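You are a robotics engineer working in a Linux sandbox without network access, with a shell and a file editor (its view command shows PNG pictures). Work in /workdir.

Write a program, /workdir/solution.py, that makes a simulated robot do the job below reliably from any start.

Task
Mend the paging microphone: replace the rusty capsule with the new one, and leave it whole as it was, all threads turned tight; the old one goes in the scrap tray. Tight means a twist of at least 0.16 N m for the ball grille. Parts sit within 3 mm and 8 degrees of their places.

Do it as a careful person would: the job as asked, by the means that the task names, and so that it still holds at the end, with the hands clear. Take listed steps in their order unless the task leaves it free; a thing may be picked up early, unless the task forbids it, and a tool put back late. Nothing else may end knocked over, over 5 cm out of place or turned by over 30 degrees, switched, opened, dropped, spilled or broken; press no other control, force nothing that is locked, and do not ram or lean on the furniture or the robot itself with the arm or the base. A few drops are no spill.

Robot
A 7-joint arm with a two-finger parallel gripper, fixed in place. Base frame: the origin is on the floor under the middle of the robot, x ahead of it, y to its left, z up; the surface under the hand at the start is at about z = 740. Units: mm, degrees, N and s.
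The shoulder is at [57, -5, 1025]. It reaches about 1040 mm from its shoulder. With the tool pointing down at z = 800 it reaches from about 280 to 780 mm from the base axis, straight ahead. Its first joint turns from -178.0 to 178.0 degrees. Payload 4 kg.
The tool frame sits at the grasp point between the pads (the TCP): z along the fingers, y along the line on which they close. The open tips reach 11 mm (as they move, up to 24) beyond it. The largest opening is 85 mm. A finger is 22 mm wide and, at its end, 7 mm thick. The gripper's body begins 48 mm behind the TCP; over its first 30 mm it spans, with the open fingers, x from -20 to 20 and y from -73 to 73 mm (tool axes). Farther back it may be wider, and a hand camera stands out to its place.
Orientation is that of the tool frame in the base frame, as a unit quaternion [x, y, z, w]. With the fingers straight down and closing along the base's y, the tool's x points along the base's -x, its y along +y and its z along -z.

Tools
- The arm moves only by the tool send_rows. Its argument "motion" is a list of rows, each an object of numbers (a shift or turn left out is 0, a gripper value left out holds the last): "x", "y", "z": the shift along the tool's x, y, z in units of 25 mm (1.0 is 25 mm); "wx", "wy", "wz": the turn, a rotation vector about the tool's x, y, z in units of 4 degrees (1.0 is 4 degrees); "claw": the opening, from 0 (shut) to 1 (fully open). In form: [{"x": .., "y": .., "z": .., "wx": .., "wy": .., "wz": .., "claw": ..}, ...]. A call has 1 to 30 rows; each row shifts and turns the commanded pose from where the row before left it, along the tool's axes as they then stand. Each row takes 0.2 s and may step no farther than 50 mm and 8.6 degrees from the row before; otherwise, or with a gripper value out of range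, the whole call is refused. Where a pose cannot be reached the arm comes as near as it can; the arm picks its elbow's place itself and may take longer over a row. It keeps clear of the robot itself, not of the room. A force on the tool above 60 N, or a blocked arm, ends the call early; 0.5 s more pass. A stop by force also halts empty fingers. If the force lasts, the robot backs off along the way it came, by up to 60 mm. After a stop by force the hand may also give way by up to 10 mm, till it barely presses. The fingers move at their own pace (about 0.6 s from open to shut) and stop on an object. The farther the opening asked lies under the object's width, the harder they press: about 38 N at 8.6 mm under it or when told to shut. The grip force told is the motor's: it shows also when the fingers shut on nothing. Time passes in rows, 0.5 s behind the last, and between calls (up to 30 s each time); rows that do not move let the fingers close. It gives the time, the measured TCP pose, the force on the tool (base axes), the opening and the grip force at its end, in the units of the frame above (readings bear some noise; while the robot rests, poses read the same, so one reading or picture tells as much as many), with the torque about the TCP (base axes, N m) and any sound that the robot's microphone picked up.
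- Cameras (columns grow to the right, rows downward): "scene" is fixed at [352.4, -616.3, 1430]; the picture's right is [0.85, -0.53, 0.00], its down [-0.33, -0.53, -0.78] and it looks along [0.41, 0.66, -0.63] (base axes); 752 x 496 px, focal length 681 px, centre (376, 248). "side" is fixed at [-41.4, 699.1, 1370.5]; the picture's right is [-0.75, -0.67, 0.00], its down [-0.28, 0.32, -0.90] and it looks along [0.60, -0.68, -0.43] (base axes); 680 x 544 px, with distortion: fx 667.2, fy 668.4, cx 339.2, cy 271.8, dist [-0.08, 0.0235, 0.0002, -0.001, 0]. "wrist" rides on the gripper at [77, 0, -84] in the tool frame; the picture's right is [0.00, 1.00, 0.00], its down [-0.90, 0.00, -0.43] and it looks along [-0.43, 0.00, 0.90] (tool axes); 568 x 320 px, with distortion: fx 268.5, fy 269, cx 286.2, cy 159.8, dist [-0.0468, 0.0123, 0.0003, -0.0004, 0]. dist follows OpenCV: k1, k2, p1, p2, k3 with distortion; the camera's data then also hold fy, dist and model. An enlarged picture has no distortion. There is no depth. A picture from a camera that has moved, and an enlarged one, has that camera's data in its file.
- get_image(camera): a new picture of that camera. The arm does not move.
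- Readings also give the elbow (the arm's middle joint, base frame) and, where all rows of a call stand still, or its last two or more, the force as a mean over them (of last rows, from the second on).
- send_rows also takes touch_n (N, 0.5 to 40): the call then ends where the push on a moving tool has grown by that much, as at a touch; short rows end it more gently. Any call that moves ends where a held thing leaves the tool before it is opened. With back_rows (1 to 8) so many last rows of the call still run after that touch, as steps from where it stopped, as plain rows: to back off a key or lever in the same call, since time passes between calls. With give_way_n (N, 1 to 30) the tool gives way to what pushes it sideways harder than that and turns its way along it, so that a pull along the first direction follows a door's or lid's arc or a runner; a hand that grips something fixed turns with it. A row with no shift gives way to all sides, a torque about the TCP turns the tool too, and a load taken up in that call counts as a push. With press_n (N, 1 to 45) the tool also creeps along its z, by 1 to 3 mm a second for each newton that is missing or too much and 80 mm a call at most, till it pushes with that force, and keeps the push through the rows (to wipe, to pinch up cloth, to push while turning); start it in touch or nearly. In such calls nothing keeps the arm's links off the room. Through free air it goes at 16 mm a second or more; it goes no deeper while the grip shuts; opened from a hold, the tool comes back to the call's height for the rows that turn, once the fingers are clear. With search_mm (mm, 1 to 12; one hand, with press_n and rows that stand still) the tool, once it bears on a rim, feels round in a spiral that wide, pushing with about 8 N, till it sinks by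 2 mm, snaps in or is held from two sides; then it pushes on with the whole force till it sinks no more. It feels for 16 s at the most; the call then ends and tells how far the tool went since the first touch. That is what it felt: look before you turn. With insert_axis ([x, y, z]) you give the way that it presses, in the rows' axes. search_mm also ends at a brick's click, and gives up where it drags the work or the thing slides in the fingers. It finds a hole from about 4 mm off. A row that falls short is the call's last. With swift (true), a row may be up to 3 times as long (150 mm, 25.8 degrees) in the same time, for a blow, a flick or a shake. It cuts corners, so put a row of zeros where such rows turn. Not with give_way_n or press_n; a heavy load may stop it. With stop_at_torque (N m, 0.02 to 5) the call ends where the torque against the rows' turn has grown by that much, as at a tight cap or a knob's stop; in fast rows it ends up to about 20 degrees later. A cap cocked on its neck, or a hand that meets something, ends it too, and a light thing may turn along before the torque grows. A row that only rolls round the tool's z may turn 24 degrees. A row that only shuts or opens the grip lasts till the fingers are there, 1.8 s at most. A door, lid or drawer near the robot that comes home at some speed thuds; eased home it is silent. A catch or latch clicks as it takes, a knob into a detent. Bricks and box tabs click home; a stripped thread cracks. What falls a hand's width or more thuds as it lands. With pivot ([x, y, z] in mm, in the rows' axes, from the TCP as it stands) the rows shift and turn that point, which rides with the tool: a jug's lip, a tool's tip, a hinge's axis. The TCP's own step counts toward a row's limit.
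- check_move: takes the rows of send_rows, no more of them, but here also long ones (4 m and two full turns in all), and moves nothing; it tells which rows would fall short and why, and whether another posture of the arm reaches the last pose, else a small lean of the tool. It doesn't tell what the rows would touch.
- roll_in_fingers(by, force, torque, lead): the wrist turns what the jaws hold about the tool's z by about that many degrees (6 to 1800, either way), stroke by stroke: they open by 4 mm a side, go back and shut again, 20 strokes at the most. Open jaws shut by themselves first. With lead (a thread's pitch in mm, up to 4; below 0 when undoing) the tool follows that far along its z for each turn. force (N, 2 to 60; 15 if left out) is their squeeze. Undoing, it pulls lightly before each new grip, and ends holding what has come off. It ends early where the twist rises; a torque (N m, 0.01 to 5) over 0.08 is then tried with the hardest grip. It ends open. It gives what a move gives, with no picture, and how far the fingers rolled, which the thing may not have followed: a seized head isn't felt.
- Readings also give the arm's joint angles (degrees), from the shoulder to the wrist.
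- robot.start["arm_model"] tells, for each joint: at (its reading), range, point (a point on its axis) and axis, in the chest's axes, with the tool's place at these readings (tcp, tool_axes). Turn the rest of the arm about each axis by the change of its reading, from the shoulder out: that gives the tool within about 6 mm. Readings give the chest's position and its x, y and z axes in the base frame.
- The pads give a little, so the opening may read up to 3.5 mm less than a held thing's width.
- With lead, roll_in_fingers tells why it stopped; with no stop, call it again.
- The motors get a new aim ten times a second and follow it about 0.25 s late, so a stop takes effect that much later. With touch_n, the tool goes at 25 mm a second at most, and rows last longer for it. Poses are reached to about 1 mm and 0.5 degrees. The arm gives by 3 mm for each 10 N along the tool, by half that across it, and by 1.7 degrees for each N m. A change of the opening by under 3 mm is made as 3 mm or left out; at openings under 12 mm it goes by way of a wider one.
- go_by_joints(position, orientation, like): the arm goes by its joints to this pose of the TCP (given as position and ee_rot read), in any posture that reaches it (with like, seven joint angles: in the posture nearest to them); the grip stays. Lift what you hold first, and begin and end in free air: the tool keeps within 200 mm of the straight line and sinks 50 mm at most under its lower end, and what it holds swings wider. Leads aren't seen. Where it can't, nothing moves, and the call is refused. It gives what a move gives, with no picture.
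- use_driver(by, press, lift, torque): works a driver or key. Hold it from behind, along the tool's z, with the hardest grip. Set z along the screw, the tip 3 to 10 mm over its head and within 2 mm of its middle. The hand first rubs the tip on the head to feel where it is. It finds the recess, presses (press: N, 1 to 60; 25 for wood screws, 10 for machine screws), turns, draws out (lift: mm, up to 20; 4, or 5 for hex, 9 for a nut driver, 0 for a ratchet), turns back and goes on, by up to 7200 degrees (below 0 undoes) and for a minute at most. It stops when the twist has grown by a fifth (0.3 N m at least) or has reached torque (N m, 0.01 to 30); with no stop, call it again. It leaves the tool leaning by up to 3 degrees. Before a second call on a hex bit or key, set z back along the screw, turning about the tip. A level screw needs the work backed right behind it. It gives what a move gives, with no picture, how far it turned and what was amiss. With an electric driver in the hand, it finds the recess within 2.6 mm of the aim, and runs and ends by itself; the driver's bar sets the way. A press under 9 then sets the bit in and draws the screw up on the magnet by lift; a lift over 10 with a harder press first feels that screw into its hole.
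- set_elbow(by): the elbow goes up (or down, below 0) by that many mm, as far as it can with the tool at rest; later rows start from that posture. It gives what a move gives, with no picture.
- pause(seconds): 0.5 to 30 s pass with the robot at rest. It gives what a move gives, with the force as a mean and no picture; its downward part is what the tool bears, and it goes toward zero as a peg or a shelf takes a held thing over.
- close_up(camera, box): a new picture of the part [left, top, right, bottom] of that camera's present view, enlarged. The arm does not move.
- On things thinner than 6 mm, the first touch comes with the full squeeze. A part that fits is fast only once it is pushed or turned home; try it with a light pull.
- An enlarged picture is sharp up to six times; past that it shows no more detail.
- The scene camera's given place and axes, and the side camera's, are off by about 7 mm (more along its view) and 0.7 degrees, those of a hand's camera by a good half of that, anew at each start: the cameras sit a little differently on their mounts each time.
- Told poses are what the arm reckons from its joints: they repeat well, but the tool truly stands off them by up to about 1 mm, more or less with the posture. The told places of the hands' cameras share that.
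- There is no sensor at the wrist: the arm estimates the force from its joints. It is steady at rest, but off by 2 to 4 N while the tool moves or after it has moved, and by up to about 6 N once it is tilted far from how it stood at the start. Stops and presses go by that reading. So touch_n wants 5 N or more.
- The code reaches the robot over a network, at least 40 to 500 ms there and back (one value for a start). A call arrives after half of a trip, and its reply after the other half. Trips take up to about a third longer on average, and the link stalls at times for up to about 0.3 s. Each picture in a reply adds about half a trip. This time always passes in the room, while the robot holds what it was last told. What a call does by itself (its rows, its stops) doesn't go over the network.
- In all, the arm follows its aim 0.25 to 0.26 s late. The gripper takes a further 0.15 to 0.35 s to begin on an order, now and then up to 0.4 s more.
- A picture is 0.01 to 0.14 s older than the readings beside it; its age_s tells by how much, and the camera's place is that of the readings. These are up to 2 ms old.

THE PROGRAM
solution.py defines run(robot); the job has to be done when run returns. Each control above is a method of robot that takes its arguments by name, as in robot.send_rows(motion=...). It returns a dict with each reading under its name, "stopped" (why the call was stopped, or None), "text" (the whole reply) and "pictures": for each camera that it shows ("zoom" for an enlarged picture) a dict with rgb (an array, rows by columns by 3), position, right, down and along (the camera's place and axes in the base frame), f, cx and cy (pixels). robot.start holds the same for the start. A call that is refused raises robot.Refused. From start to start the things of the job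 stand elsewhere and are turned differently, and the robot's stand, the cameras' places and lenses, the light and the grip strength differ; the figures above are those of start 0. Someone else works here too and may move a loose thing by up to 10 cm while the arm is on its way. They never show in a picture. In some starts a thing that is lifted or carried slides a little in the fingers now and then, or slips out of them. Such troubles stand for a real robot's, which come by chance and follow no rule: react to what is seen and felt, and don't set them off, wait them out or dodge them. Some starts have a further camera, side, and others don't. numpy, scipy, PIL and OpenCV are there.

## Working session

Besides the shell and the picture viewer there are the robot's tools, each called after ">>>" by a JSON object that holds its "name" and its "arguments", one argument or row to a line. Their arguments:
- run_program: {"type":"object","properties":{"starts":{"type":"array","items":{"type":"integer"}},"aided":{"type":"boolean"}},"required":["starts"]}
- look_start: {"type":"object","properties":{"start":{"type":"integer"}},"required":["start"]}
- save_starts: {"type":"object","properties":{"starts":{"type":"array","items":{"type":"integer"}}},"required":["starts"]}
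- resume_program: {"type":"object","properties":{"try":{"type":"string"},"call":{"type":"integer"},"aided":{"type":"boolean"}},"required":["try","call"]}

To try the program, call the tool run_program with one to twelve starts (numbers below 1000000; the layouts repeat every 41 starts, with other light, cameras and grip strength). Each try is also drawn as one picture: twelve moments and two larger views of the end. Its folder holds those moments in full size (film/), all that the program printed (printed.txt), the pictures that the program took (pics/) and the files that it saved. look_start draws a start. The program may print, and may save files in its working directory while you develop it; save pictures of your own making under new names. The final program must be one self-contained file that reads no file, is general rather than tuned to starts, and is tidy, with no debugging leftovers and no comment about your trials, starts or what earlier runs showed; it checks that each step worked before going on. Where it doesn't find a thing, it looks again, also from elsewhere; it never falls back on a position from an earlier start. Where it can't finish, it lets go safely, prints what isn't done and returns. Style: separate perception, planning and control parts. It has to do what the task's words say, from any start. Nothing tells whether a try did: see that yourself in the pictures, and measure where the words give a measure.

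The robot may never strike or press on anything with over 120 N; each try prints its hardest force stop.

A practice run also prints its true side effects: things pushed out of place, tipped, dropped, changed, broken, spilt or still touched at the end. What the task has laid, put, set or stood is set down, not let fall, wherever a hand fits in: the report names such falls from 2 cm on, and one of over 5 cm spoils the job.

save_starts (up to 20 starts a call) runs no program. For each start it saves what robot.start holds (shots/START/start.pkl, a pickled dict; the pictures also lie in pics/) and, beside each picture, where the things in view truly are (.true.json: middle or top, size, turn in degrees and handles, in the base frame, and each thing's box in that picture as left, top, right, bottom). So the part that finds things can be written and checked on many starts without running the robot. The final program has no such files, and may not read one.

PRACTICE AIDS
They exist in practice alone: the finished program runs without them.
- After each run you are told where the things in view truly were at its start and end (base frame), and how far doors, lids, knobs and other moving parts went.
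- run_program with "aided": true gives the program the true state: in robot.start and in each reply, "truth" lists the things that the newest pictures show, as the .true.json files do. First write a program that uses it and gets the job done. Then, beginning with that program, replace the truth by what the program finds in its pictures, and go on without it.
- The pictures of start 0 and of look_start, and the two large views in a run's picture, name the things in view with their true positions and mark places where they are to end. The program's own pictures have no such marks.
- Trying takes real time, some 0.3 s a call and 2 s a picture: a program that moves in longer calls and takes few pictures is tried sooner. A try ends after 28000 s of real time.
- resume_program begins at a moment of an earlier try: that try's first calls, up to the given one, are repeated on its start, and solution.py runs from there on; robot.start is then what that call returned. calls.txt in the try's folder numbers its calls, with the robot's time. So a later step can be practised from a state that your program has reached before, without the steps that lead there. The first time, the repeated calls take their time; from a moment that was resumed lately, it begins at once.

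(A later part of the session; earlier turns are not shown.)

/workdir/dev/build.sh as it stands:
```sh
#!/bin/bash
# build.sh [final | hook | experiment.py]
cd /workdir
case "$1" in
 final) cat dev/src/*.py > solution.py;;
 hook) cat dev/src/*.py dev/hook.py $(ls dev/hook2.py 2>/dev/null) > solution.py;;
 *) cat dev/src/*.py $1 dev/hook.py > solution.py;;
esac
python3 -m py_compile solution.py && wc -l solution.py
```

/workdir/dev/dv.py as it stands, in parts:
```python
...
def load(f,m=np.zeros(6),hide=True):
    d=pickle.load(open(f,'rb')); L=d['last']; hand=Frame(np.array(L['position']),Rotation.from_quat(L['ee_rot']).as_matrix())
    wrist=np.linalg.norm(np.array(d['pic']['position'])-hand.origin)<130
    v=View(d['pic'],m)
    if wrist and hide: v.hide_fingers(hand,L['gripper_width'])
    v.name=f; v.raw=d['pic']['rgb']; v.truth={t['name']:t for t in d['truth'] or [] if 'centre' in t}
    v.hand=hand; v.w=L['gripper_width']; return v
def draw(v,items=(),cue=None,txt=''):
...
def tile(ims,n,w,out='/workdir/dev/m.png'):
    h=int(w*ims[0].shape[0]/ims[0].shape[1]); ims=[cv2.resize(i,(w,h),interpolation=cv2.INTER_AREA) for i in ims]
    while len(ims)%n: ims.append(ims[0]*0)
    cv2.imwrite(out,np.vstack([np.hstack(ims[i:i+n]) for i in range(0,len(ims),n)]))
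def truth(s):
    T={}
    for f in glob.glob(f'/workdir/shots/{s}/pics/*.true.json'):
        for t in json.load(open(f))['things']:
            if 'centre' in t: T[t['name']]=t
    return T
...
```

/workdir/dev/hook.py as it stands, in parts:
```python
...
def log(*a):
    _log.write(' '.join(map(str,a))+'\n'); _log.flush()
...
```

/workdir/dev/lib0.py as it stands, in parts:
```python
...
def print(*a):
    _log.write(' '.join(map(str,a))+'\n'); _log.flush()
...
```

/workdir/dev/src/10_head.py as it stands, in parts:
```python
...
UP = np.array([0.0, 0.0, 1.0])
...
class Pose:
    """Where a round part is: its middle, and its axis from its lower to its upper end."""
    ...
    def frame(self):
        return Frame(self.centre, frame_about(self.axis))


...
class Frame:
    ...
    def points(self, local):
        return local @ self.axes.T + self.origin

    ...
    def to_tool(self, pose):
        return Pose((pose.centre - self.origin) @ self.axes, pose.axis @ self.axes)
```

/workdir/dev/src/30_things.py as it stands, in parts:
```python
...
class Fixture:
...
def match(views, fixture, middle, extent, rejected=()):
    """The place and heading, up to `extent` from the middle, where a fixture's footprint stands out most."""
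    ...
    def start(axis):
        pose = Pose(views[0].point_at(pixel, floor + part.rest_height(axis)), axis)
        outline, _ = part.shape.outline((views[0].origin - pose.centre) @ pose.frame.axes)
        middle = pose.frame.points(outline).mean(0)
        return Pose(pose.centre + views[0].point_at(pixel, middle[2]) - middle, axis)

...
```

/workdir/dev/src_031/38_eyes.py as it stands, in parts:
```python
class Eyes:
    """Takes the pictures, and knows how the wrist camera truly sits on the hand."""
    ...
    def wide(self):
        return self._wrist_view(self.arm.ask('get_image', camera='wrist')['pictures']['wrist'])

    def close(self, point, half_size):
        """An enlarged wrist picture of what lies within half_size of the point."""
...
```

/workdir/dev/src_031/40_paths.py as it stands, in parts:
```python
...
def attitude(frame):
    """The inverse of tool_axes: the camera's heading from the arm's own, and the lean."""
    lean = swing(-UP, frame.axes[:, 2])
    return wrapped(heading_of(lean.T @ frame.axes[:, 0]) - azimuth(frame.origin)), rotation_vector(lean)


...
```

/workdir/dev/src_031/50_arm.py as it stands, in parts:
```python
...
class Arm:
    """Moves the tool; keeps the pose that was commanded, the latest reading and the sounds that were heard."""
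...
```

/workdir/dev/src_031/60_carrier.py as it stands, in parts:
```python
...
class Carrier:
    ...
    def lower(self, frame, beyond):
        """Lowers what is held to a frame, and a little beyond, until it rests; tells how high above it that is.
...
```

>>> {"name": "run_program", "arguments": {
  "starts": [40,2017,3059,4136,5201,6290,7333,8412,9507,10622,11731,12850]
}}

```text
start 40: the program ran to its end; ended at 519 s after 314 calls; force stops 0; side effects: none; picture: runs/031_start40/film.png
truly, at the start (base frame, mm): new capsule middle [736.0, -394.0, 759.0], turned 131.0 degrees; ball grille middle [685.0, -170.0, 863.0], turned -90.0 degrees; scrap tray top [690.0, 0.0, 753.0], turned -90.0 degrees; paging microphone middle [685.0, -170.0, 797.0], turned -90.0 degrees
truly, at the end (base frame, mm): new capsule middle [684.0, -170.0, 855.0], turned 73.0 degrees; ball grille middle [684.0, -170.0, 863.0], turned -41.0 degrees; rusty capsule middle [688.0, 0.0, 768.0], turned -75.0 degrees; scrap tray top [690.0, 0.0, 753.0], turned -90.0 degrees; paging microphone middle [684.0, -170.0, 797.0], turned -90.0 degrees; microphone board middle [730.0, -170.0, 744.0], turned -90.0 degrees; capsule holder middle [690.0, -320.0, 754.0], turned -90.0 degrees; scrap tray middle [690.0, 0.0, 760.0], turned -90.0 degrees
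Mishap: stopped in row 1: the held thing left the tool; the commanded pose is now the measured one
The microphone is mended.

start 2017: the program ran to its end; ended at 474 s after 286 calls; force stops 0; side effects: none; picture: runs/031_start2017/film.png
truly, at the start (base frame, mm): new capsule middle [690.0, -320.0, 769.0], turned -90.0 degrees; ball grille middle [685.0, -170.0, 863.0], turned -90.0 degrees; scrap tray top [690.0, 0.0, 753.0], turned -90.0 degrees; paging microphone middle [685.0, -170.0, 797.0], turned -90.0 degrees; capsule holder middle [690.0, -320.0, 754.0], turned -90.0 degrees; microphone board middle [730.0, -170.0, 744.0], turned -90.0 degrees; scrap tray middle [690.0, 0.0, 760.0], turned -90.0 degrees
truly, at the end (base frame, mm): new capsule middle [686.0, -169.0, 855.0], turned -80.0 degrees; ball grille middle [686.0, -169.0, 863.0], turned -62.0 degrees; rusty capsule middle [689.0, 1.0, 768.0], turned -79.0 degrees; scrap tray top [691.0, 0.0, 753.0], turned -90.0 degrees; paging microphone middle [686.0, -169.0, 797.0], turned -90.0 degrees; microphone board middle [731.0, -170.0, 744.0], turned -90.0 degrees; capsule holder middle [691.0, -318.0, 754.0], turned -89.0 degrees; scrap tray middle [691.0, 0.0, 760.0], turned -90.0 degrees
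The microphone is mended.

start 3059: the program ran to its end; ended at 569 s after 290 calls; force stops 0; side effects: none; picture: runs/031_start3059/film.png
truly, at the start (base frame, mm): new capsule middle [650.0, -359.0, 759.0], turned -116.0 degrees; ball grille middle [635.0, -170.0, 863.0], turned -90.0 degrees; scrap tray top [640.0, 0.0, 753.0], turned -90.0 degrees; paging microphone middle [635.0, -170.0, 797.0], turned -90.0 degrees; scrap tray middle [640.0, 0.0, 760.0], turned -90.0 degrees
truly, at the end (base frame, mm): new capsule middle [636.0, -169.0, 855.0], turned -151.0 degrees; ball grille middle [636.0, -169.0, 863.0], turned -42.0 degrees; rusty capsule middle [640.0, 0.0, 768.0], turned -74.0 degrees; scrap tray top [641.0, 0.0, 753.0], turned -90.0 degrees; paging microphone middle [636.0, -169.0, 797.0], turned -90.0 degrees; microphone board middle [681.0, -170.0, 744.0], turned -90.0 degrees; capsule holder middle [640.0, -319.0, 754.0], turned -91.0 degrees; scrap tray middle [641.0, 0.0, 760.0], turned -90.0 degrees
The microphone is mended.

start 4136: the program ran to its end; ended at 563 s after 336 calls; force stops 0; side effects: none; picture: runs/031_start4136/film.png
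truly, at the start (base frame, mm): new capsule middle [608.0, -525.0, 750.0], turned -78.0 degrees; ball grille middle [585.0, -270.0, 863.0], turned -90.0 degrees; scrap tray top [590.0, -100.0, 753.0], turned -90.0 degrees; paging microphone middle [585.0, -270.0, 797.0], turned -90.0 degrees; scrap tray middle [590.0, -100.0, 760.0], turned -90.0 degrees; microphone board middle [630.0, -270.0, 744.0], turned -90.0 degrees; capsule holder middle [590.0, -420.0, 754.0], turned -90.0 degrees
truly, at the end (base frame, mm): new capsule middle [584.0, -270.0, 855.0], turned 170.0 degrees; ball grille middle [584.0, -270.0, 863.0], turned -93.0 degrees; rusty capsule middle [589.0, -99.0, 768.0], turned -73.0 degrees; scrap tray top [590.0, -100.0, 753.0], turned -90.0 degrees; paging microphone middle [584.0, -270.0, 797.0], turned -90.0 degrees; microphone board middle [630.0, -270.0, 744.0], turned -90.0 degrees; capsule holder middle [590.0, -420.0, 754.0], turned -90.0 degrees; scrap tray middle [590.0, -100.0, 760.0], turned -90.0 degrees
Mishap: the foam liner has been moved
Mishap: the ball grille did not slide over the foam liner
The microphone is mended.

start 5201: the program ran to its end; ended at 515 s after 285 calls; force stops 0; side effects: none; picture: runs/031_start5201/film.png
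truly, at the start (base frame, mm): new capsule middle [686.0, -395.0, 759.0], turned 106.0 degrees; ball grille middle [685.0, -170.0, 863.0], turned -90.0 degrees; scrap tray top [690.0, 0.0, 753.0], turned -90.0 degrees; paging microphone middle [685.0, -170.0, 797.0], turned -90.0 degrees; scrap tray middle [690.0, 0.0, 760.0], turned -90.0 degrees
truly, at the end (base frame, mm): new capsule middle [686.0, -170.0, 855.0], turned 79.0 degrees; ball grille middle [686.0, -170.0, 863.0], turned -53.0 degrees; rusty capsule middle [689.0, -1.0, 768.0], turned -75.0 degrees; scrap tray top [690.0, 0.0, 753.0], turned -90.0 degrees; paging microphone middle [686.0, -170.0, 797.0], turned -90.0 degrees; microphone board middle [730.0, -170.0, 744.0], turned -90.0 degrees; capsule holder middle [690.0, -320.0, 754.0], turned -90.0 degrees; scrap tray middle [690.0, 0.0, 760.0], turned -90.0 degrees
The microphone is mended.

start 6290: the program ran to its end; ended at 511 s after 292 calls; force stops 0; side effects: none; picture: runs/031_start6290/film.png
truly, at the start (base frame, mm): new capsule middle [535.0, -380.0, 759.0], turned 119.0 degrees; ball grille middle [535.0, -170.0, 863.0], turned -90.0 degrees; scrap tray top [540.0, 0.0, 753.0], turned -90.0 degrees; scrap tray middle [540.0, 0.0, 760.0], turned -90.0 degrees; paging microphone middle [535.0, -170.0, 797.0], turned -90.0 degrees; microphone board middle [580.0, -170.0, 744.0], turned -90.0 degrees
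truly, at the end (base frame, mm): new capsule middle [535.0, -170.0, 855.0], turned 99.0 degrees; ball grille middle [535.0, -170.0, 863.0], turned -46.0 degrees; rusty capsule middle [539.0, 0.0, 768.0], turned -76.0 degrees; scrap tray top [540.0, 0.0, 753.0], turned -90.0 degrees; paging microphone middle [535.0, -170.0, 797.0], turned -90.0 degrees; microphone board middle [580.0, -170.0, 744.0], turned -90.0 degrees; capsule holder middle [540.0, -320.0, 754.0], turned -90.0 degrees; scrap tray middle [540.0, 0.0, 760.0], turned -90.0 degrees
The microphone is mended.

start 7333: the program ran to its end; ended at 521 s after 291 calls; force stops 0; side effects: none; picture: runs/031_start7333/film.png
truly, at the start (base frame, mm): new capsule middle [686.0, -395.0, 759.0], turned 106.0 degrees; ball grille middle [685.0, -170.0, 863.0], turned -90.0 degrees; scrap tray top [690.0, 0.0, 753.0], turned -90.0 degrees; paging microphone middle [685.0, -170.0, 797.0], turned -90.0 degrees; scrap tray middle [690.0, 0.0, 760.0], turned -90.0 degrees; microphone board middle [730.0, -170.0, 744.0], turned -90.0 degrees; capsule holder middle [690.0, -320.0, 754.0], turned -90.0 degrees
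truly, at the end (base frame, mm): new capsule middle [684.0, -170.0, 855.0], turned 80.0 degrees; ball grille middle [684.0, -170.0, 863.0], turned -56.0 degrees; rusty capsule middle [688.0, 0.0, 768.0], turned -75.0 degrees; scrap tray top [690.0, 0.0, 753.0], turned -90.0 degrees; paging microphone middle [684.0, -170.0, 797.0], turned -90.0 degrees; microphone board middle [730.0, -170.0, 744.0], turned -90.0 degrees; capsule holder middle [690.0, -320.0, 754.0], turned -90.0 degrees; scrap tray middle [690.0, 0.0, 760.0], turned -90.0 degrees
The microphone is mended.

start 8412: the program ran to its end; ended at 560 s after 322 calls; force stops 0; side effects: none; picture: runs/031_start8412/film.png
truly, at the start (base frame, mm): new capsule middle [613.0, -342.0, 759.0], turned 94.0 degrees; ball grille middle [585.0, -120.0, 863.0], turned -90.0 degrees; scrap tray top [590.0, 50.0, 753.0], turned -90.0 degrees; paging microphone middle [585.0, -120.0, 797.0], turned -90.0 degrees; capsule holder middle [590.0, -270.0, 754.0], turned -90.0 degrees; microphone board middle [630.0, -120.0, 744.0], turned -90.0 degrees
truly, at the end (base frame, mm): new capsule middle [584.0, -121.0, 855.0], turned 99.0 degrees; ball grille middle [584.0, -121.0, 863.0], turned -25.0 degrees; rusty capsule middle [588.0, 49.0, 768.0], turned -67.0 degrees; scrap tray top [590.0, 50.0, 753.0], turned -90.0 degrees; paging microphone middle [584.0, -121.0, 797.0], turned -90.0 degrees; microphone board middle [630.0, -120.0, 744.0], turned -90.0 degrees; capsule holder middle [590.0, -270.0, 754.0], turned -90.0 degrees; scrap tray middle [590.0, 50.0, 760.0], turned -90.0 degrees
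The microphone is mended.

start 9507: the program ran to its end; ended at 494 s after 276 calls; force stops 0; side effects: none; picture: runs/031_start9507/film.png
truly, at the start (base frame, mm): new capsule middle [608.0, -525.0, 750.0], turned -78.0 degrees; ball grille middle [585.0, -270.0, 863.0], turned -90.0 degrees; scrap tray top [590.0, -100.0, 753.0], turned -90.0 degrees; scrap tray middle [590.0, -100.0, 760.0], turned -90.0 degrees; paging microphone middle [585.0, -270.0, 797.0], turned -90.0 degrees; microphone board middle [630.0, -270.0, 744.0], turned -90.0 degrees
truly, at the end (base frame, mm): new capsule middle [584.0, -269.0, 855.0], turned 166.0 degrees; ball grille middle [584.0, -269.0, 863.0], turned -67.0 degrees; rusty capsule middle [589.0, -99.0, 768.0], turned -73.0 degrees; scrap tray top [590.0, -100.0, 753.0], turned -90.0 degrees; paging microphone middle [584.0, -269.0, 797.0], turned -92.0 degrees; microphone board middle [630.0, -270.0, 744.0], turned -90.0 degrees; capsule holder middle [590.0, -420.0, 754.0], turned -90.0 degrees; scrap tray middle [590.0, -100.0, 760.0], turned -90.0 degrees
The microphone is mended.

start 10622: the program ran to its end; ended at 534 s after 296 calls; force stops 0; side effects: none; picture: runs/031_start10622/film.png
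truly, at the start (base frame, mm): new capsule middle [690.0, -320.0, 769.0], turned -90.0 degrees; ball grille middle [685.0, -170.0, 863.0], turned -90.0 degrees; scrap tray top [690.0, 0.0, 753.0], turned -90.0 degrees; paging microphone middle [685.0, -170.0, 797.0], turned -90.0 degrees; scrap tray middle [690.0, 0.0, 760.0], turned -90.0 degrees; microphone board middle [730.0, -170.0, 744.0], turned -90.0 degrees; capsule holder middle [690.0, -320.0, 754.0], turned -90.0 degrees
truly, at the end (base frame, mm): new capsule middle [686.0, -170.0, 855.0], turned -50.0 degrees; ball grille middle [686.0, -170.0, 863.0], turned -41.0 degrees; rusty capsule middle [689.0, 0.0, 768.0], turned -74.0 degrees; scrap tray top [691.0, 0.0, 753.0], turned -90.0 degrees; paging microphone middle [686.0, -170.0, 797.0], turned -90.0 degrees; microphone board middle [731.0, -170.0, 744.0], turned -90.0 degrees; capsule holder middle [691.0, -320.0, 754.0], turned -90.0 degrees; scrap tray middle [691.0, 0.0, 760.0], turned -90.0 degrees
Mishap: stopped in row 1: the held thing left the tool; the commanded pose is now the measured one
The microphone is mended.

start 11731: the program ran to its end; ended at 1508 s after 864 calls; force stops 0; side effects: none; picture: runs/031_start11731/film.png
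truly, at the start (base frame, mm): new capsule middle [690.0, -270.0, 769.0], turned -90.0 degrees; ball grille middle [685.0, -120.0, 863.0], turned -90.0 degrees; scrap tray top [690.0, 50.0, 753.0], turned -90.0 degrees
truly, at the end (base frame, mm): new capsule middle [685.0, -121.0, 855.0], turned -78.0 degrees; ball grille middle [685.0, -121.0, 863.0], turned -55.0 degrees; rusty capsule middle [689.0, 49.0, 768.0], turned -79.0 degrees; scrap tray top [690.0, 50.0, 753.0], turned -90.0 degrees; paging microphone middle [685.0, -121.0, 797.0], turned -90.0 degrees; microphone board middle [730.0, -120.0, 744.0], turned -90.0 degrees; capsule holder middle [690.0, -270.0, 754.0], turned -90.0 degrees; scrap tray middle [690.0, 50.0, 760.0], turned -90.0 degrees
Mishap: stopped in row 5: the held thing left the tool; the commanded pose is now the measured one
Mishap: the new capsule has come loose
Mishap: the ball grille did not slide over the foam liner
Mishap: stopped in row 5: the held thing left the tool; the commanded pose is now the measured one
The microphone is mended.

start 12850: the program ran to its end; ended at 603 s after 357 calls; force stops 0; side effects: none; picture: runs/031_start12850/film.png
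truly, at the start (base frame, mm): new capsule middle [535.0, -380.0, 759.0], turned 119.0 degrees; ball grille middle [535.0, -170.0, 863.0], turned -90.0 degrees; scrap tray top [540.0, 0.0, 753.0], turned -90.0 degrees; scrap tray middle [540.0, 0.0, 760.0], turned -90.0 degrees
truly, at the end (base frame, mm): new capsule middle [534.0, -170.0, 855.0], turned 48.0 degrees; ball grille middle [534.0, -170.0, 863.0], turned -76.0 degrees; rusty capsule middle [538.0, 0.0, 768.0], turned -70.0 degrees; scrap tray top [540.0, 0.0, 753.0], turned -90.0 degrees; paging microphone middle [534.0, -170.0, 797.0], turned -90.0 degrees; microphone board middle [580.0, -170.0, 744.0], turned -90.0 degrees; capsule holder middle [540.0, -320.0, 754.0], turned -90.0 degrees; scrap tray middle [540.0, 0.0, 760.0], turned -90.0 degrees
Mishap: the new capsule has been moved
Mishap: stopped in row 5: the held thing left the tool; the commanded pose is now the measured one
The microphone is mended.
```

View /workdir/runs/031_start40/film.png

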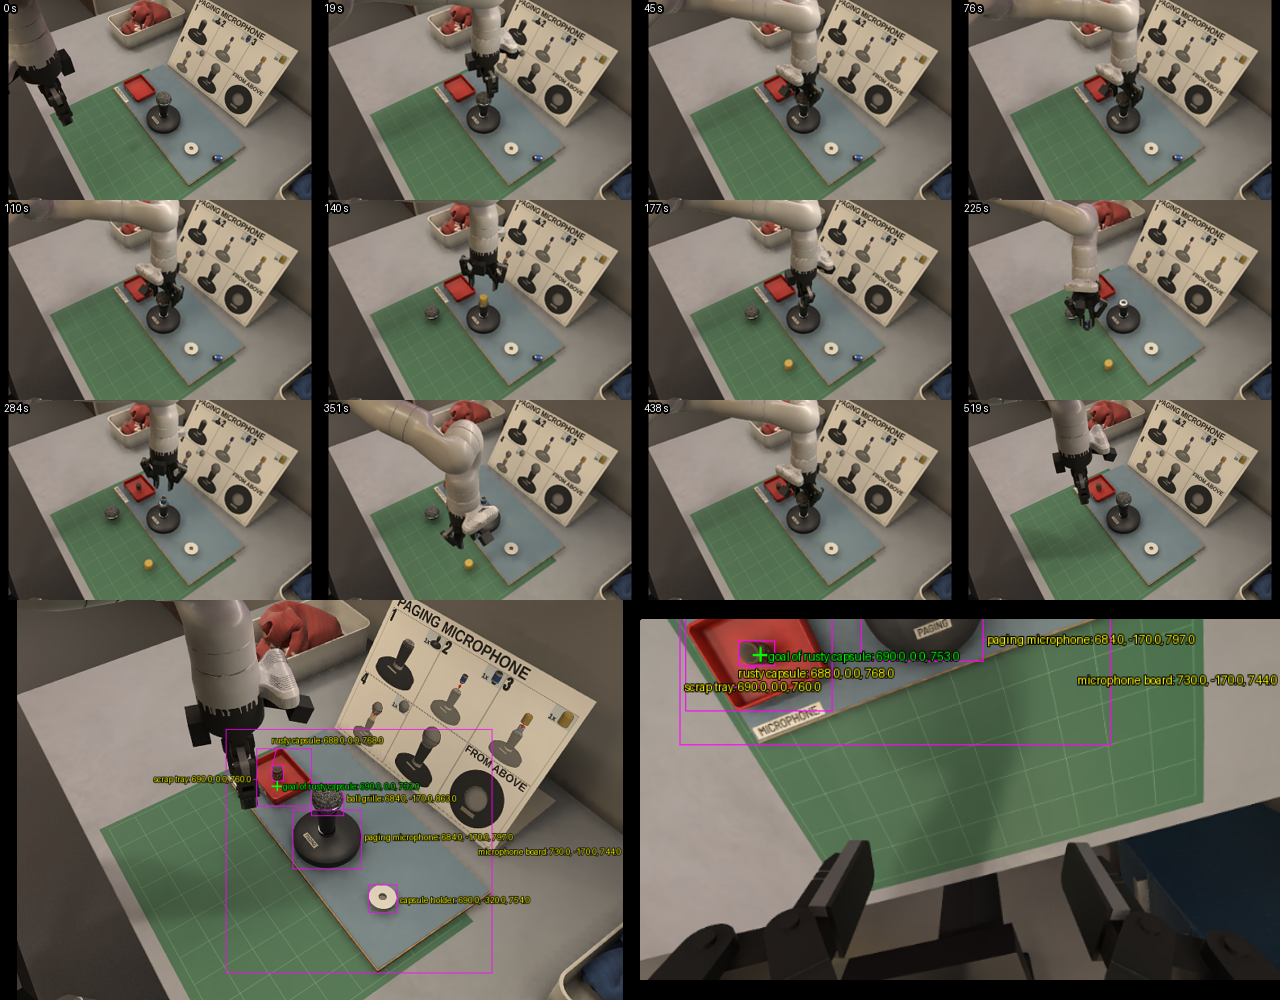

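View /workdir/runs/031_start11731/film.png

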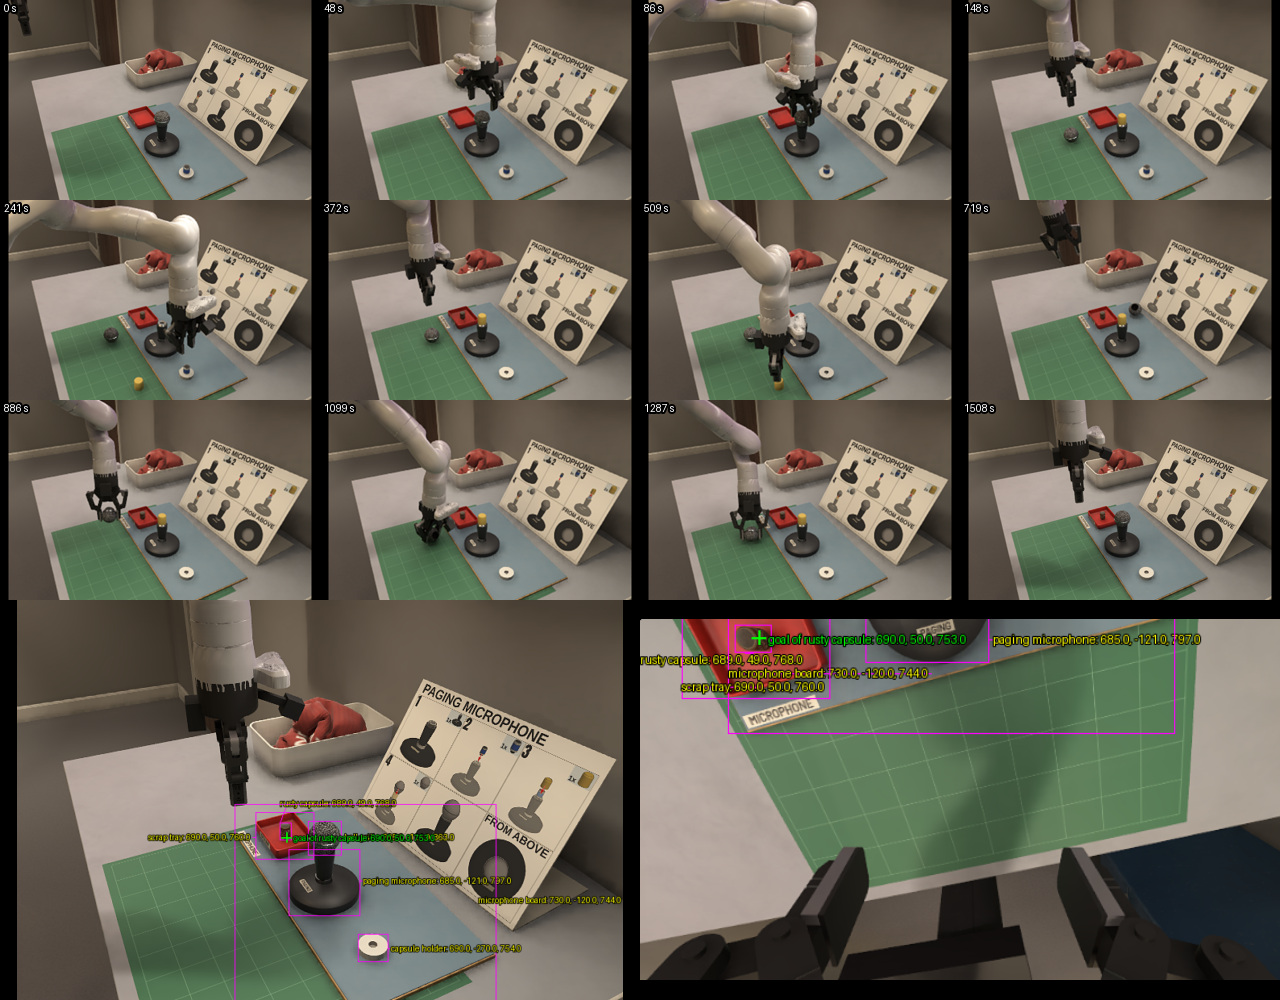

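```bash
cd /workdir && ls runs/031_start11731/pics | wc -l; ls runs/031_start11731/pics | tail -8; head -3 runs/031_start11731/calls.txt; cat runs/031_start11731/printed.txt; grep -c . runs/031_start11731/calls.txt; grep -n "pause" runs/031_start11731/calls.txt | tr '\n' ';'
```

```text
444
918_zoom.json
918_zoom.png
920_zoom.json
920_zoom.png
921_zoom.json
921_zoom.png
924_wrist.json
924_wrist.png
1 0.2 s get_image
2 0.6 s get_image
3 8.6 s go_by_joints
Mishap: stopped in row 5: the held thing left the tool; the commanded pose is now the measured one
Mishap: the new capsule has come loose
Mishap: the ball grille did not slide over the foam liner
Mishap: stopped in row 5: the held thing left the tool; the commanded pose is now the measured one
The microphone is mended.
864
81:81 167.2 s pause;179:179 319.9 s pause;286:286 493.9 s pause;327:327 563.2 s pause;
```

```bash
cd /workdir && dev/build.sh hook
```

```text
1983 solution.py
```

>>> {"name": "run_program", "arguments": {
  "starts": [4136,11731],
  "aided": true
}}

```text
start 4136: the program ran to its end; ended at 454 s after 276 calls; force stops 0; side effects: none; picture: runs/032_start4136/film.png
truly, at the start (base frame, mm): new capsule middle [608.0, -525.0, 750.0], turned -78.0 degrees; ball grille middle [585.0, -270.0, 863.0], turned -90.0 degrees; scrap tray top [590.0, -100.0, 753.0], turned -90.0 degrees; paging microphone middle [585.0, -270.0, 797.0], turned -90.0 degrees; scrap tray middle [590.0, -100.0, 760.0], turned -90.0 degrees; microphone board middle [630.0, -270.0, 744.0], turned -90.0 degrees; capsule holder middle [590.0, -420.0, 754.0], turned -90.0 degrees
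truly, at the end (base frame, mm): new capsule middle [584.0, -270.0, 855.0], turned 167.0 degrees; ball grille middle [584.0, -270.0, 863.0], turned -56.0 degrees; rusty capsule middle [590.0, -99.0, 768.0], turned -72.0 degrees; scrap tray top [590.0, -100.0, 753.0], turned -90.0 degrees; paging microphone middle [584.0, -270.0, 797.0], turned -90.0 degrees; microphone board middle [630.0, -270.0, 744.0], turned -90.0 degrees; capsule holder middle [590.0, -420.0, 754.0], turned -90.0 degrees; scrap tray middle [590.0, -100.0, 760.0], turned -90.0 degrees
The microphone is mended.

start 11731: the program ran to its end; ended at 548 s after 293 calls; force stops 0; side effects: none; picture: runs/032_start11731/film.png
truly, at the start (base frame, mm): new capsule middle [690.0, -270.0, 769.0], turned -90.0 degrees; ball grille middle [685.0, -120.0, 863.0], turned -90.0 degrees; scrap tray top [690.0, 50.0, 753.0], turned -90.0 degrees
truly, at the end (base frame, mm): new capsule middle [685.0, -121.0, 855.0], turned -80.0 degrees; ball grille middle [685.0, -121.0, 863.0], turned -68.0 degrees; rusty capsule middle [689.0, 48.0, 768.0], turned -79.0 degrees; scrap tray top [690.0, 50.0, 753.0], turned -90.0 degrees; paging microphone middle [685.0, -121.0, 797.0], turned -90.0 degrees; microphone board middle [730.0, -120.0, 744.0], turned -90.0 degrees; capsule holder middle [690.0, -270.0, 754.0], turned -90.0 degrees; scrap tray middle [690.0, 50.0, 760.0], turned -90.0 degrees
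Mishap: stopped in row 1: the held thing left the tool; the commanded pose is now the measured one
The microphone is mended.
```

```bash
cd /workdir && python3 - <<'E'
for r,a,b in (('031_start4136',215,300),('031_start11731',190,275),('031_start11731',330,400)):
    L=[l.split() for l in open(f'runs/{r}/calls.txt')]
    k={'send_rows':'r','close_up':'Z','get_image':'W','check_move':'c','pause':'P','go_by_joints':'J'}
    print(r); print(' '.join(f"{l[0]}{k[l[3]]}({float(l[1])-float(p[1]):.0f})" for p,l in zip(L[a-2:b-1],L[a-1:b])))
E
ls runs/031_start4136/pics | grep png | tr '\n' ' ' | tail -c 700
```

```text
031_start4136
215r(4) 216r(1) 217r(1) 218r(2) 219Z(0) 220Z(0) 221r(4) 222Z(0) 223Z(0) 224r(3) 225r(1) 226Z(0) 227r(4) 228Z(0) 229c(2) 230r(2) 231r(3) 232r(1) 233Z(0) 234r(2) 235r(2) 236r(2) 237c(0) 238r(1) 239r(4) 240r(1) 241r(2) 242Z(0) 243c(0) 244r(1) 245r(1) 246r(2) 247r(1) 248r(12) 249r(1) 250r(1) 251c(0) 252r(2) 253r(1) 254r(1) 255r(5) 256r(1) 257r(3) 258r(1) 259r(1) 260r(1) 261r(1) 262r(2) 263Z(0) 264Z(0) 265r(4) 266Z(0) 267Z(0) 268r(2) 269r(1) 270Z(0) 271r(4) 272Z(0) 273c(2) 274r(1) 275r(2) 276r(1) 277Z(0) 278r(3) 279r(2) 280r(2) 281c(0) 282r(1) 283r(4) 284r(1) 285r(2) 286Z(0) 287c(0) 288r(1) 289r(1) 290r(4) 291r(8) 292r(1) 293r(5) 294r(1) 295r(2) 296r(7) 297r(1) 298r(5) 299r(1) 300r(2)
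031_start11731
190r(1) 191r(4) 192r(1) 193r(1) 194r(2) 195Z(0) 196Z(0) 197r(4) 198Z(0) 199Z(0) 200r(3) 201r(1) 202Z(0) 203r(4) 204Z(0) 205c(2) 206r(2) 207r(2) 208r(1) 209Z(0) 210r(3) 211r(2) 212r(2) 213r(1) 214r(1) 215r(1) 216r(1) 217r(2) 218Z(0) 219Z(0) 220r(4) 221Z(0) 222Z(0) 223r(3) 224r(1) 225Z(0) 226r(4) 227Z(0) 228c(2) 229r(2) 230r(2) 231r(1) 232Z(0) 233r(3) 234r(2) 235r(2) 236c(0) 237r(1) 238r(5) 239r(1) 240r(2) 241r(2) 242Z(0) 243c(0) 244r(1) 245r(2) 246r(2) 247r(9) 248r(1) 249r(1) 250r(1) 251r(3) 252Z(0) 253Z(0) 254r(4) 255Z(0) 256Z(0) 257r(2) 258r(3) 259r(1) 260r(3) 261r(2) 262r(2) 263r(1) 264r(2) 265r(2) 266Z(0) 267c(0) 268r(2) 269r(2) 270r(5) 271r(1) 272r(3) 273r(1) 274r(1) 275r(2)
031_start11731
330r(1) 331r(2) 332r(1) 333r(1) 334r(2) 335Z(0) 336c(0) 337r(1) 338r(1) 339r(4) 340r(2) 341r(1) 342r(2) 343Z(0) 344Z(0) 345r(4) 346Z(0) 347Z(0) 348r(3) 349r(1) 350Z(0) 351r(4) 352Z(0) 353c(2) 354r(2) 355r(2) 356r(1) 357Z(0) 358r(3) 359r(2) 360r(2) 361c(0) 362r(1) 363r(5) 364r(2) 365r(2) 366Z(0) 367c(0) 368r(1) 369r(1) 370r(1) 371r(2) 372r(17) 373r(1) 374r(2) 375r(1) 376r(4) 377Z(0) 378Z(0) 379r(4) 380Z(0) 381Z(0) 382r(1) 383Z(0) 384r(2) 385r(1) 386Z(0) 387r(4) 388Z(0) 389r(3) 390W(0) 391r(1) 392W(0) 393r(2) 394W(0) 395r(3) 396W(0) 397r(5) 398W(0) 399r(3) 400Z(0)
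om.png 129_wrist.png 138_wrist.png 142_zoom.png 143_zoom.png 145_zoom.png 146_zoom.png 149_zoom.png 152_zoom.png 158_zoom.png 169_zoom.png 178_zoom.png 179_zoom.png 181_zoom.png 182_zoom.png 191_zoom.png 192_zoom.png 194_zoom.png 195_zoom.png 198_zoom.png 201_zoom.png 206_zoom.png 212_zoom.png 213_zoom.png 215_zoom.png 216_zoom.png 219_zoom.png 221_zoom.png 223_wrist.png 225_zoom.png 228_zoom.png 233_zoom.png 245_zoom.png 254_zoom.png 255_zoom.png 257_zoom.png 258_zoom.png 261_zoom.png 263_zoom.png 269_zoom.png 278_zoom.png 301_zoom.png 302_zoom.png 304_zoom.png 305_zoom.png 308_zoom.png 311_zoom.png 316_zoom.png 325_zoom.png 371_zoom.png 372_zoom.png 374_zoom.png 375_zoom.png 379_wrist.png 
```

```bash
cd /workdir && cat > dev/e16.py <<'E'
def run(robot):
    a=Arm(robot); e=Eyes(a,robot.start['pictures'])
    c=a.frame.points(np.array([0,0,4.]))
    e.close(c-30*UP,70); e.wide()
    log('# hand',a.frame.origin,attitude(a.frame),a.width)
    for n,t in ROBOT.truth.items():
        if n in('ball grille','foam liner','paging microphone','new capsule'): log('#',n,t['centre'],t['tilt'],t.get('foot_top_z'),a.frame.to_tool(Pose(np.array(t['centre']))).centre)
E
dev/build.sh dev/e16.py
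```

```text
1943 solution.py
```

>>> {"name": "resume_program", "arguments": {
  "try": "031_start4136",
  "call": 245,
  "aided": true
}}

```text
start 4136: the program ran to its end; ended at 379 s after 4 calls; force stops 0; side effects: paging grille is still touched; picture: runs/033_start4136/film.png
truly, at the start (base frame, mm): new capsule middle [608.0, -525.0, 750.0], turned -78.0 degrees; ball grille middle [585.0, -270.0, 863.0], turned -90.0 degrees; scrap tray top [590.0, -100.0, 753.0], turned -90.0 degrees; paging microphone middle [585.0, -270.0, 797.0], turned -90.0 degrees; scrap tray middle [590.0, -100.0, 760.0], turned -90.0 degrees; microphone board middle [630.0, -270.0, 744.0], turned -90.0 degrees; capsule holder middle [590.0, -420.0, 754.0], turned -90.0 degrees
truly, at the end (base frame, mm): foam liner middle [584.0, -270.0, 860.0], turned -114.0 degrees; new capsule middle [585.0, -270.0, 855.0], turned 170.0 degrees; ball grille middle [584.0, -270.0, 908.0], turned -67.0 degrees; rusty capsule middle [589.0, -100.0, 768.0], turned -73.0 degrees; scrap tray top [590.0, -100.0, 753.0], turned -90.0 degrees; paging microphone middle [585.0, -270.0, 797.0], turned -90.0 degrees; microphone board middle [630.0, -270.0, 744.0], turned -90.0 degrees; capsule holder middle [590.0, -420.0, 754.0], turned -90.0 degrees; scrap tray middle [590.0, -100.0, 760.0], turned -90.0 degrees; microphone leaflet middle [919.0, -238.0, 873.0], turned -90.0 degrees
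```

>>> {"name": "resume_program", "arguments": {
  "try": "031_start11731",
  "call": 244,
  "aided": true
}}

```text
start 11731: the program ran to its end; ended at 416 s after 4 calls; force stops 0; side effects: paging grille is still touched; picture: runs/034_start11731/film.png
truly, at the start (base frame, mm): new capsule middle [690.0, -270.0, 769.0], turned -90.0 degrees; ball grille middle [685.0, -120.0, 863.0], turned -90.0 degrees; scrap tray top [690.0, 50.0, 753.0], turned -90.0 degrees
truly, at the end (base frame, mm): foam liner middle [685.0, -120.0, 860.0], turned -148.0 degrees; new capsule middle [685.0, -120.0, 855.0], turned -80.0 degrees; ball grille middle [685.0, -122.0, 914.0], turned -26.0 degrees; rusty capsule middle [689.0, 49.0, 768.0], turned -79.0 degrees; scrap tray top [690.0, 50.0, 753.0], turned -90.0 degrees; paging microphone middle [685.0, -120.0, 797.0], turned -90.0 degrees; microphone board middle [730.0, -120.0, 744.0], turned -90.0 degrees; capsule holder middle [690.0, -270.0, 754.0], turned -90.0 degrees; scrap tray middle [690.0, 50.0, 760.0], turned -90.0 degrees; microphone leaflet middle [987.0, -114.0, 873.0], turned -85.0 degrees
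```

>>> {"name": "resume_program", "arguments": {
  "try": "031_start11731",
  "call": 369,
  "aided": true
}}

```text
start 11731: the program ran to its end; ended at 626 s after 4 calls; force stops 0; side effects: paging grille is still touched; picture: runs/035_start11731/film.png
truly, at the start (base frame, mm): new capsule middle [690.0, -270.0, 769.0], turned -90.0 degrees; ball grille middle [685.0, -120.0, 863.0], turned -90.0 degrees; scrap tray top [690.0, 50.0, 753.0], turned -90.0 degrees
truly, at the end (base frame, mm): foam liner middle [685.0, -120.0, 860.0], turned -175.0 degrees; ball grille middle [685.0, -121.0, 902.0], turned -86.0 degrees; rusty capsule middle [689.0, 49.0, 768.0], turned -79.0 degrees; scrap tray top [690.0, 50.0, 753.0], turned -90.0 degrees; paging microphone middle [685.0, -120.0, 797.0], turned -90.0 degrees; microphone board middle [730.0, -120.0, 744.0], turned -90.0 degrees; capsule holder middle [690.0, -270.0, 754.0], turned -90.0 degrees; scrap tray middle [690.0, 50.0, 760.0], turned -90.0 degrees; microphone leaflet middle [987.0, -114.0, 873.0], turned -85.0 degrees
```

```bash
cd /workdir && grep -h "^#" runs/03[345]*/log.txt; cat > dev/t32.py <<'E'
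exec(open('/workdir/dev/dv.py').read())
ims=[]
for r in ('033_start4136','034_start11731','035_start11731'):
    fs=sorted(glob.glob(f'/workdir/runs/{r}/p*.pkl')); ims.append(draw(load(fs[-1],hide=False))[60:320,150:420])
ims=[cv2.resize(i,(540,520),interpolation=cv2.INTER_CUBIC) for i in ims]
tile(ims,3,450)
E
python3 dev/t32.py
```

```text
# hand [ 583.2 -269.6  917.7] (149.77555080521887, array([-0.1, -0.1,  0. ])) 50.8
# foam liner [584.0, -270.0, 860.0] 0 [846.0, 875.0] [-0.7  0.4 57.7]
# new capsule [585.0, -270.0, 855.0] 0 [839.0, 870.0] [-1.2  1.2 62.7]
# ball grille [584.0, -270.0, 908.0] 7 [880.0, 935.0] [-0.8  0.5  9.7]
# paging microphone [585.0, -270.0, 797.0] 0 [749.0, 846.0] [ -1.1   1.2 120.7]
# hand [ 685.3 -122.2  918. ] (149.83834591700372, array([-0. , -0.1,  0. ])) 49.5
# foam liner [685.0, -120.0, 860.0] 0 [846.0, 875.0] [ 1.8  1.4 58. ]
# new capsule [685.0, -120.0, 855.0] 0 [839.0, 870.0] [ 1.8  1.4 63. ]
# ball grille [685.0, -122.0, 914.0] 6 [887.0, 941.0] [ 0.4 -0.1  4. ]
# paging microphone [685.0, -120.0, 797.0] 0 [749.0, 846.0] [  1.9   1.4 121. ]
# hand [ 685.3 -122.   907.1] (149.71347321863664, array([-0.1,  0. ,  0. ])) 50.0
# foam liner [685.0, -120.0, 860.0] 0 [846.0, 875.0] [ 1.6  1.4 47.1]
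# ball grille [685.0, -121.0, 902.0] 0 [878.0, 927.0] [0.9 0.6 5.1]
# paging microphone [685.0, -120.0, 797.0] 0 [749.0, 846.0] [  1.6   1.5 110.1]
```

View /workdir/dev/m.png

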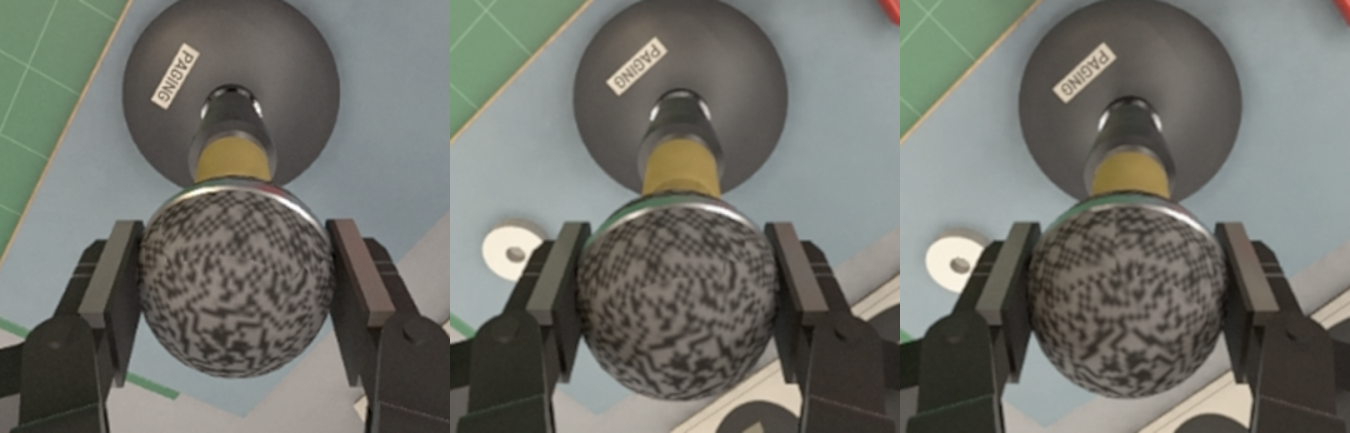

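```bash
cd /workdir && python3 - <<'E'
import glob,re,numpy as np,pickle
from scipy.spatial.transform import Rotation as R
rows=[]
for d in sorted(glob.glob('runs/02[4-9]*')+glob.glob('runs/032*')):
    L=open(d+'/log.txt').read().split('\n'); step=''
    for i,l in enumerate(L):
        if l.startswith('## STEP'): step=l.split()[2]
        if l.startswith('# inhand ball') and step=='fit_grille':
            n=int(re.match(r'  \[(\d+)',L[i-1]).group(1)); D=pickle.load(open(f'{d}/p{n:03d}lower.pkl','rb'))
            T={t['name']:t for t in D['truth'] or [] if 'centre' in t}
            if 'foam liner' not in T or 'ball grille' not in T: continue
            g,f=np.array(T['ball grille']['centre']),np.array(T['foam liner']['centre'])
            if np.hypot(*(g-f)[:2])>30: continue
            M=R.from_quat(D['last']['ee_rot']).as_matrix(); o=(f-g)@M
            ev=[]
            for m in L[i+1:i+9]:
                if m.startswith('# lower'): ev.append('low'+m.split()[2]); continue
                if 'press_n' in m and 'search' not in m: ev.append('ROLL'+(' pop' if 'pop' in m else '')); break
                z=re.search(r'p \[[^,]*,[^,]*, ([^]]*)\].*F \[([^]]*)\]',m)
                if z: ev.append(('S' if 'search' in m else '')+z.group(1)+(' pop' if 'pop' in m else ''))
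                if m.startswith('!!'): ev.append('MISHAP'); break
            print(d[5:].replace('start',''),'w',D['last']['gripper_width'],'tilt',T['ball grille']['tilt'],'dz',round(D['last']['position'][2]-g[2],1),'off',np.round(o[:2],1),*ev)
E
```

```text
025_103 w 49.9 tilt 180 dz 4.4 off [ 1.5 -0.4] 902.5 903.4 low35.4 S901.9 MISHAP
025_103 w 51.3 tilt 179 dz 4.0 off [-0.7 -0.5] 902.2 902.2 low34.0 S901.3 MISHAP
025_103 w 51.3 tilt 179 dz 4.9 off [-0.9  0.8] 903.1 902.5 low34.5 S900.5 MISHAP
025_103 w 51.7 tilt 179 dz 4.6 off [0.9 0.6] 903.1 904.0 low35.9 S901.5 MISHAP
025_105 w 51.5 tilt 180 dz 4.8 off [1.5 0.1] 903.8 902.9 low34.3 S902.4 MISHAP
025_105 w 50.2 tilt 179 dz 4.9 off [1.6 0.1] 903.4 902.7 low34.3 S902.4 MISHAP
025_105 w 51.2 tilt 178 dz 4.6 off [2.  1.1] 902.3 902.4 low33.8 S901.9 MISHAP
025_105 w 51.5 tilt 179 dz 4.3 off [ 2.2 -0.6] 903.5 902.2 low34.3 S901.7 MISHAP
025_107 w 49.7 tilt 173 dz 3.4 off [0.6 0.6] 901.7 901.7 low33.1 S901.2 MISHAP
025_107 w 51.5 tilt 179 dz 5.4 off [-2.3  0.8] 902.1 901.9 low34.1 S901.5 MISHAP
025_107 w 50.8 tilt 178 dz 4.4 off [-0.7 -0.7] 902.2 902.2 low34.2 S901.6 MISHAP
025_107 w 49.2 tilt 166 dz 18.9 off [ 0.7 -0.8] 917.1 low48.9 S916.2 MISHAP
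025_109 w 50.3 tilt 0 dz 4.8 off [1.5 0.3] 898.4 875.8 872.3 low4.5 ROLL
026_113 w 51.2 tilt 1 dz 4.5 off [0.8 2. ] 871.2 low3.2 ROLL
026_114 w 50.7 tilt 1 dz 4.2 off [2.2 0.2] 899.5 pop 872.8 872.8 low5.0 ROLL
026_115 w 51.1 tilt 0 dz 4.5 off [2.5 0.6] 874.2 871.7 low3.9 ROLL
026_116 w 49.9 tilt 1 dz 4.0 off [-0.7  0.6] 871.1 low3.2 ROLL
026_117 w 51.1 tilt 1 dz 4.6 off [ 0.6 -0.8] 874.9 874.7 low6.9 ROLL
026_118 w 51.2 tilt 0 dz 5.0 off [2.1 0.3] 875.5 874.5 low5.8 ROLL
026_119 w 50.0 tilt 0 dz 4.8 off [ 2.1 -0.3] 900.5 872.1 low4.1 ROLL
026_120 w 50.7 tilt 0 dz 4.8 off [-0.  -0.1] 870.4 low3.2 ROLL
026_121 w 49.6 tilt 7 dz 3.8 off [ 0.7 -0.8] 902.7 902.5 low34.3 S875.1 ROLL
026_123 w 50.4 tilt 1 dz 4.4 off [-0.7  0.5] 871.3 low3.0 ROLL
026_124 w 49.9 tilt 1 dz 5.4 off [0.6 0.6] 875.8 875.7 low7.3 ROLL
026_145 w 51.2 tilt 0 dz 4.5 off [2.3 0.4] 873.9 871.1 low3.4 ROLL
027_103 w 51.3 tilt 0 dz 4.9 off [ 1.4 -0.2] 874.5 871.5 low3.2 ROLL
027_105 w 51.5 tilt 0 dz 3.9 off [1.3 0.2] 873.9 872.7 low5.1 ROLL
027_107 w 51.3 tilt 1 dz 5.2 off [0.2 0. ] 875.2 875.0 low6.5 ROLL
027_110 w 50.0 tilt 5 dz 3.8 off [ 0.2 -1.3] 874.2 871.7 low3.6 ROLL
027_111 w 50.4 tilt 0 dz 4.4 off [ 1.6 -1.3] 873.8 870.5 low2.7 ROLL
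027_126 w 51.2 tilt 0 dz 4.1 off [-0.7  1. ] 871.0 low2.9 ROLL
027_127 w 49.7 tilt 7 dz 3.7 off [ 0.2 -1.2] 902.8 902.7 low34.7 S875.5 ROLL
027_128 w 50.4 tilt 1 dz 5.5 off [ 3.2 -1.2] 902.5 873.2 pop low4.5 ROLL
027_128 w 51.5 tilt 1 dz 4.8 off [ 2.1 -0.8] 873.6 872.4 low4.4 ROLL
028_129 w 51.2 tilt 0 dz 5.4 off [-0.1  0. ] 871.2 low3.2 ROLL
028_130 w 49.7 tilt 6 dz 3.2 off [0.7 0.6] 900.4 898.1 875.7 875.7 low7.2 ROLL
028_131 w 51.2 tilt 1 dz 4.7 off [ 1.5 -0.3] 874.4 874.3 low6.3 ROLL
028_132 w 50.5 tilt 1 dz 4.6 off [-1.3  0.1] 871.4 low3.4 ROLL
028_133 w 51.6 tilt 1 dz 3.9 off [-0.4  0.6] 870.5 low3.0 ROLL
028_134 w 51.2 tilt 1 dz 4.8 off [-0.5  0.6] 874.9 874.8 low6.8 ROLL
028_135 w 50.0 tilt 3 dz 3.7 off [ 2.1 -0.6] 875.2 875.0 low6.9 ROLL
028_136 w 51.3 tilt 0 dz 5.0 off [ 2.7 -0.2] 900.9 871.0 870.9 low2.4 ROLL
028_137 w 50.8 tilt 0 dz 4.3 off [ 1.4 -0.2] 871.3 low3.3 ROLL
028_138 w 50.8 tilt 0 dz 4.8 off [ 0.9 -0.6] 874.5 871.5 low3.3 ROLL
028_139 w 50.0 tilt 0 dz 5.0 off [ 0.1 -0. ] 875.1 875.1 low7.0 ROLL
028_140 w 51.1 tilt 1 dz 4.7 off [ 1.3 -0.2] 874.9 871.2 low3.0 ROLL
029_141 w 51.4 tilt 0 dz 4.7 off [ 0.7 -0.7] 872.2 low4.2 ROLL
029_142 w 51.2 tilt 0 dz 4.2 off [-1.5 -0. ] 870.6 870.6 low2.9 ROLL
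029_143 w 50.9 tilt 0 dz 5.9 off [-0.9  0.4] 874.9 874.7 low5.8 ROLL
029_144 w 51.5 tilt 0 dz 4.8 off [0.8 0.6] 870.6 low3.1 ROLL
029_147 w 51.2 tilt 0 dz 4.7 off [-0.2  0.1] 875.2 875.3 low7.0 ROLL
029_148 w 50.1 tilt 1 dz 4.4 off [-0.6  0.7] 871.4 low3.3 ROLL
029_150 w 50.4 tilt 1 dz 4.4 off [0.4 0.7] 873.8 870.9 low3.2 ROLL
029_153 w 50.1 tilt 0 dz 5.0 off [-1.4 -0.1] 874.8 874.8 low6.9 ROLL
032_11731 w 50.0 tilt 1 dz 4.3 off [0.6 0.6] 874.5 874.6 low6.4 ROLL
032_4136 w 51.5 tilt 0 dz 4.1 off [-1.4  0.2] 870.5 low3.0 ROLL
```

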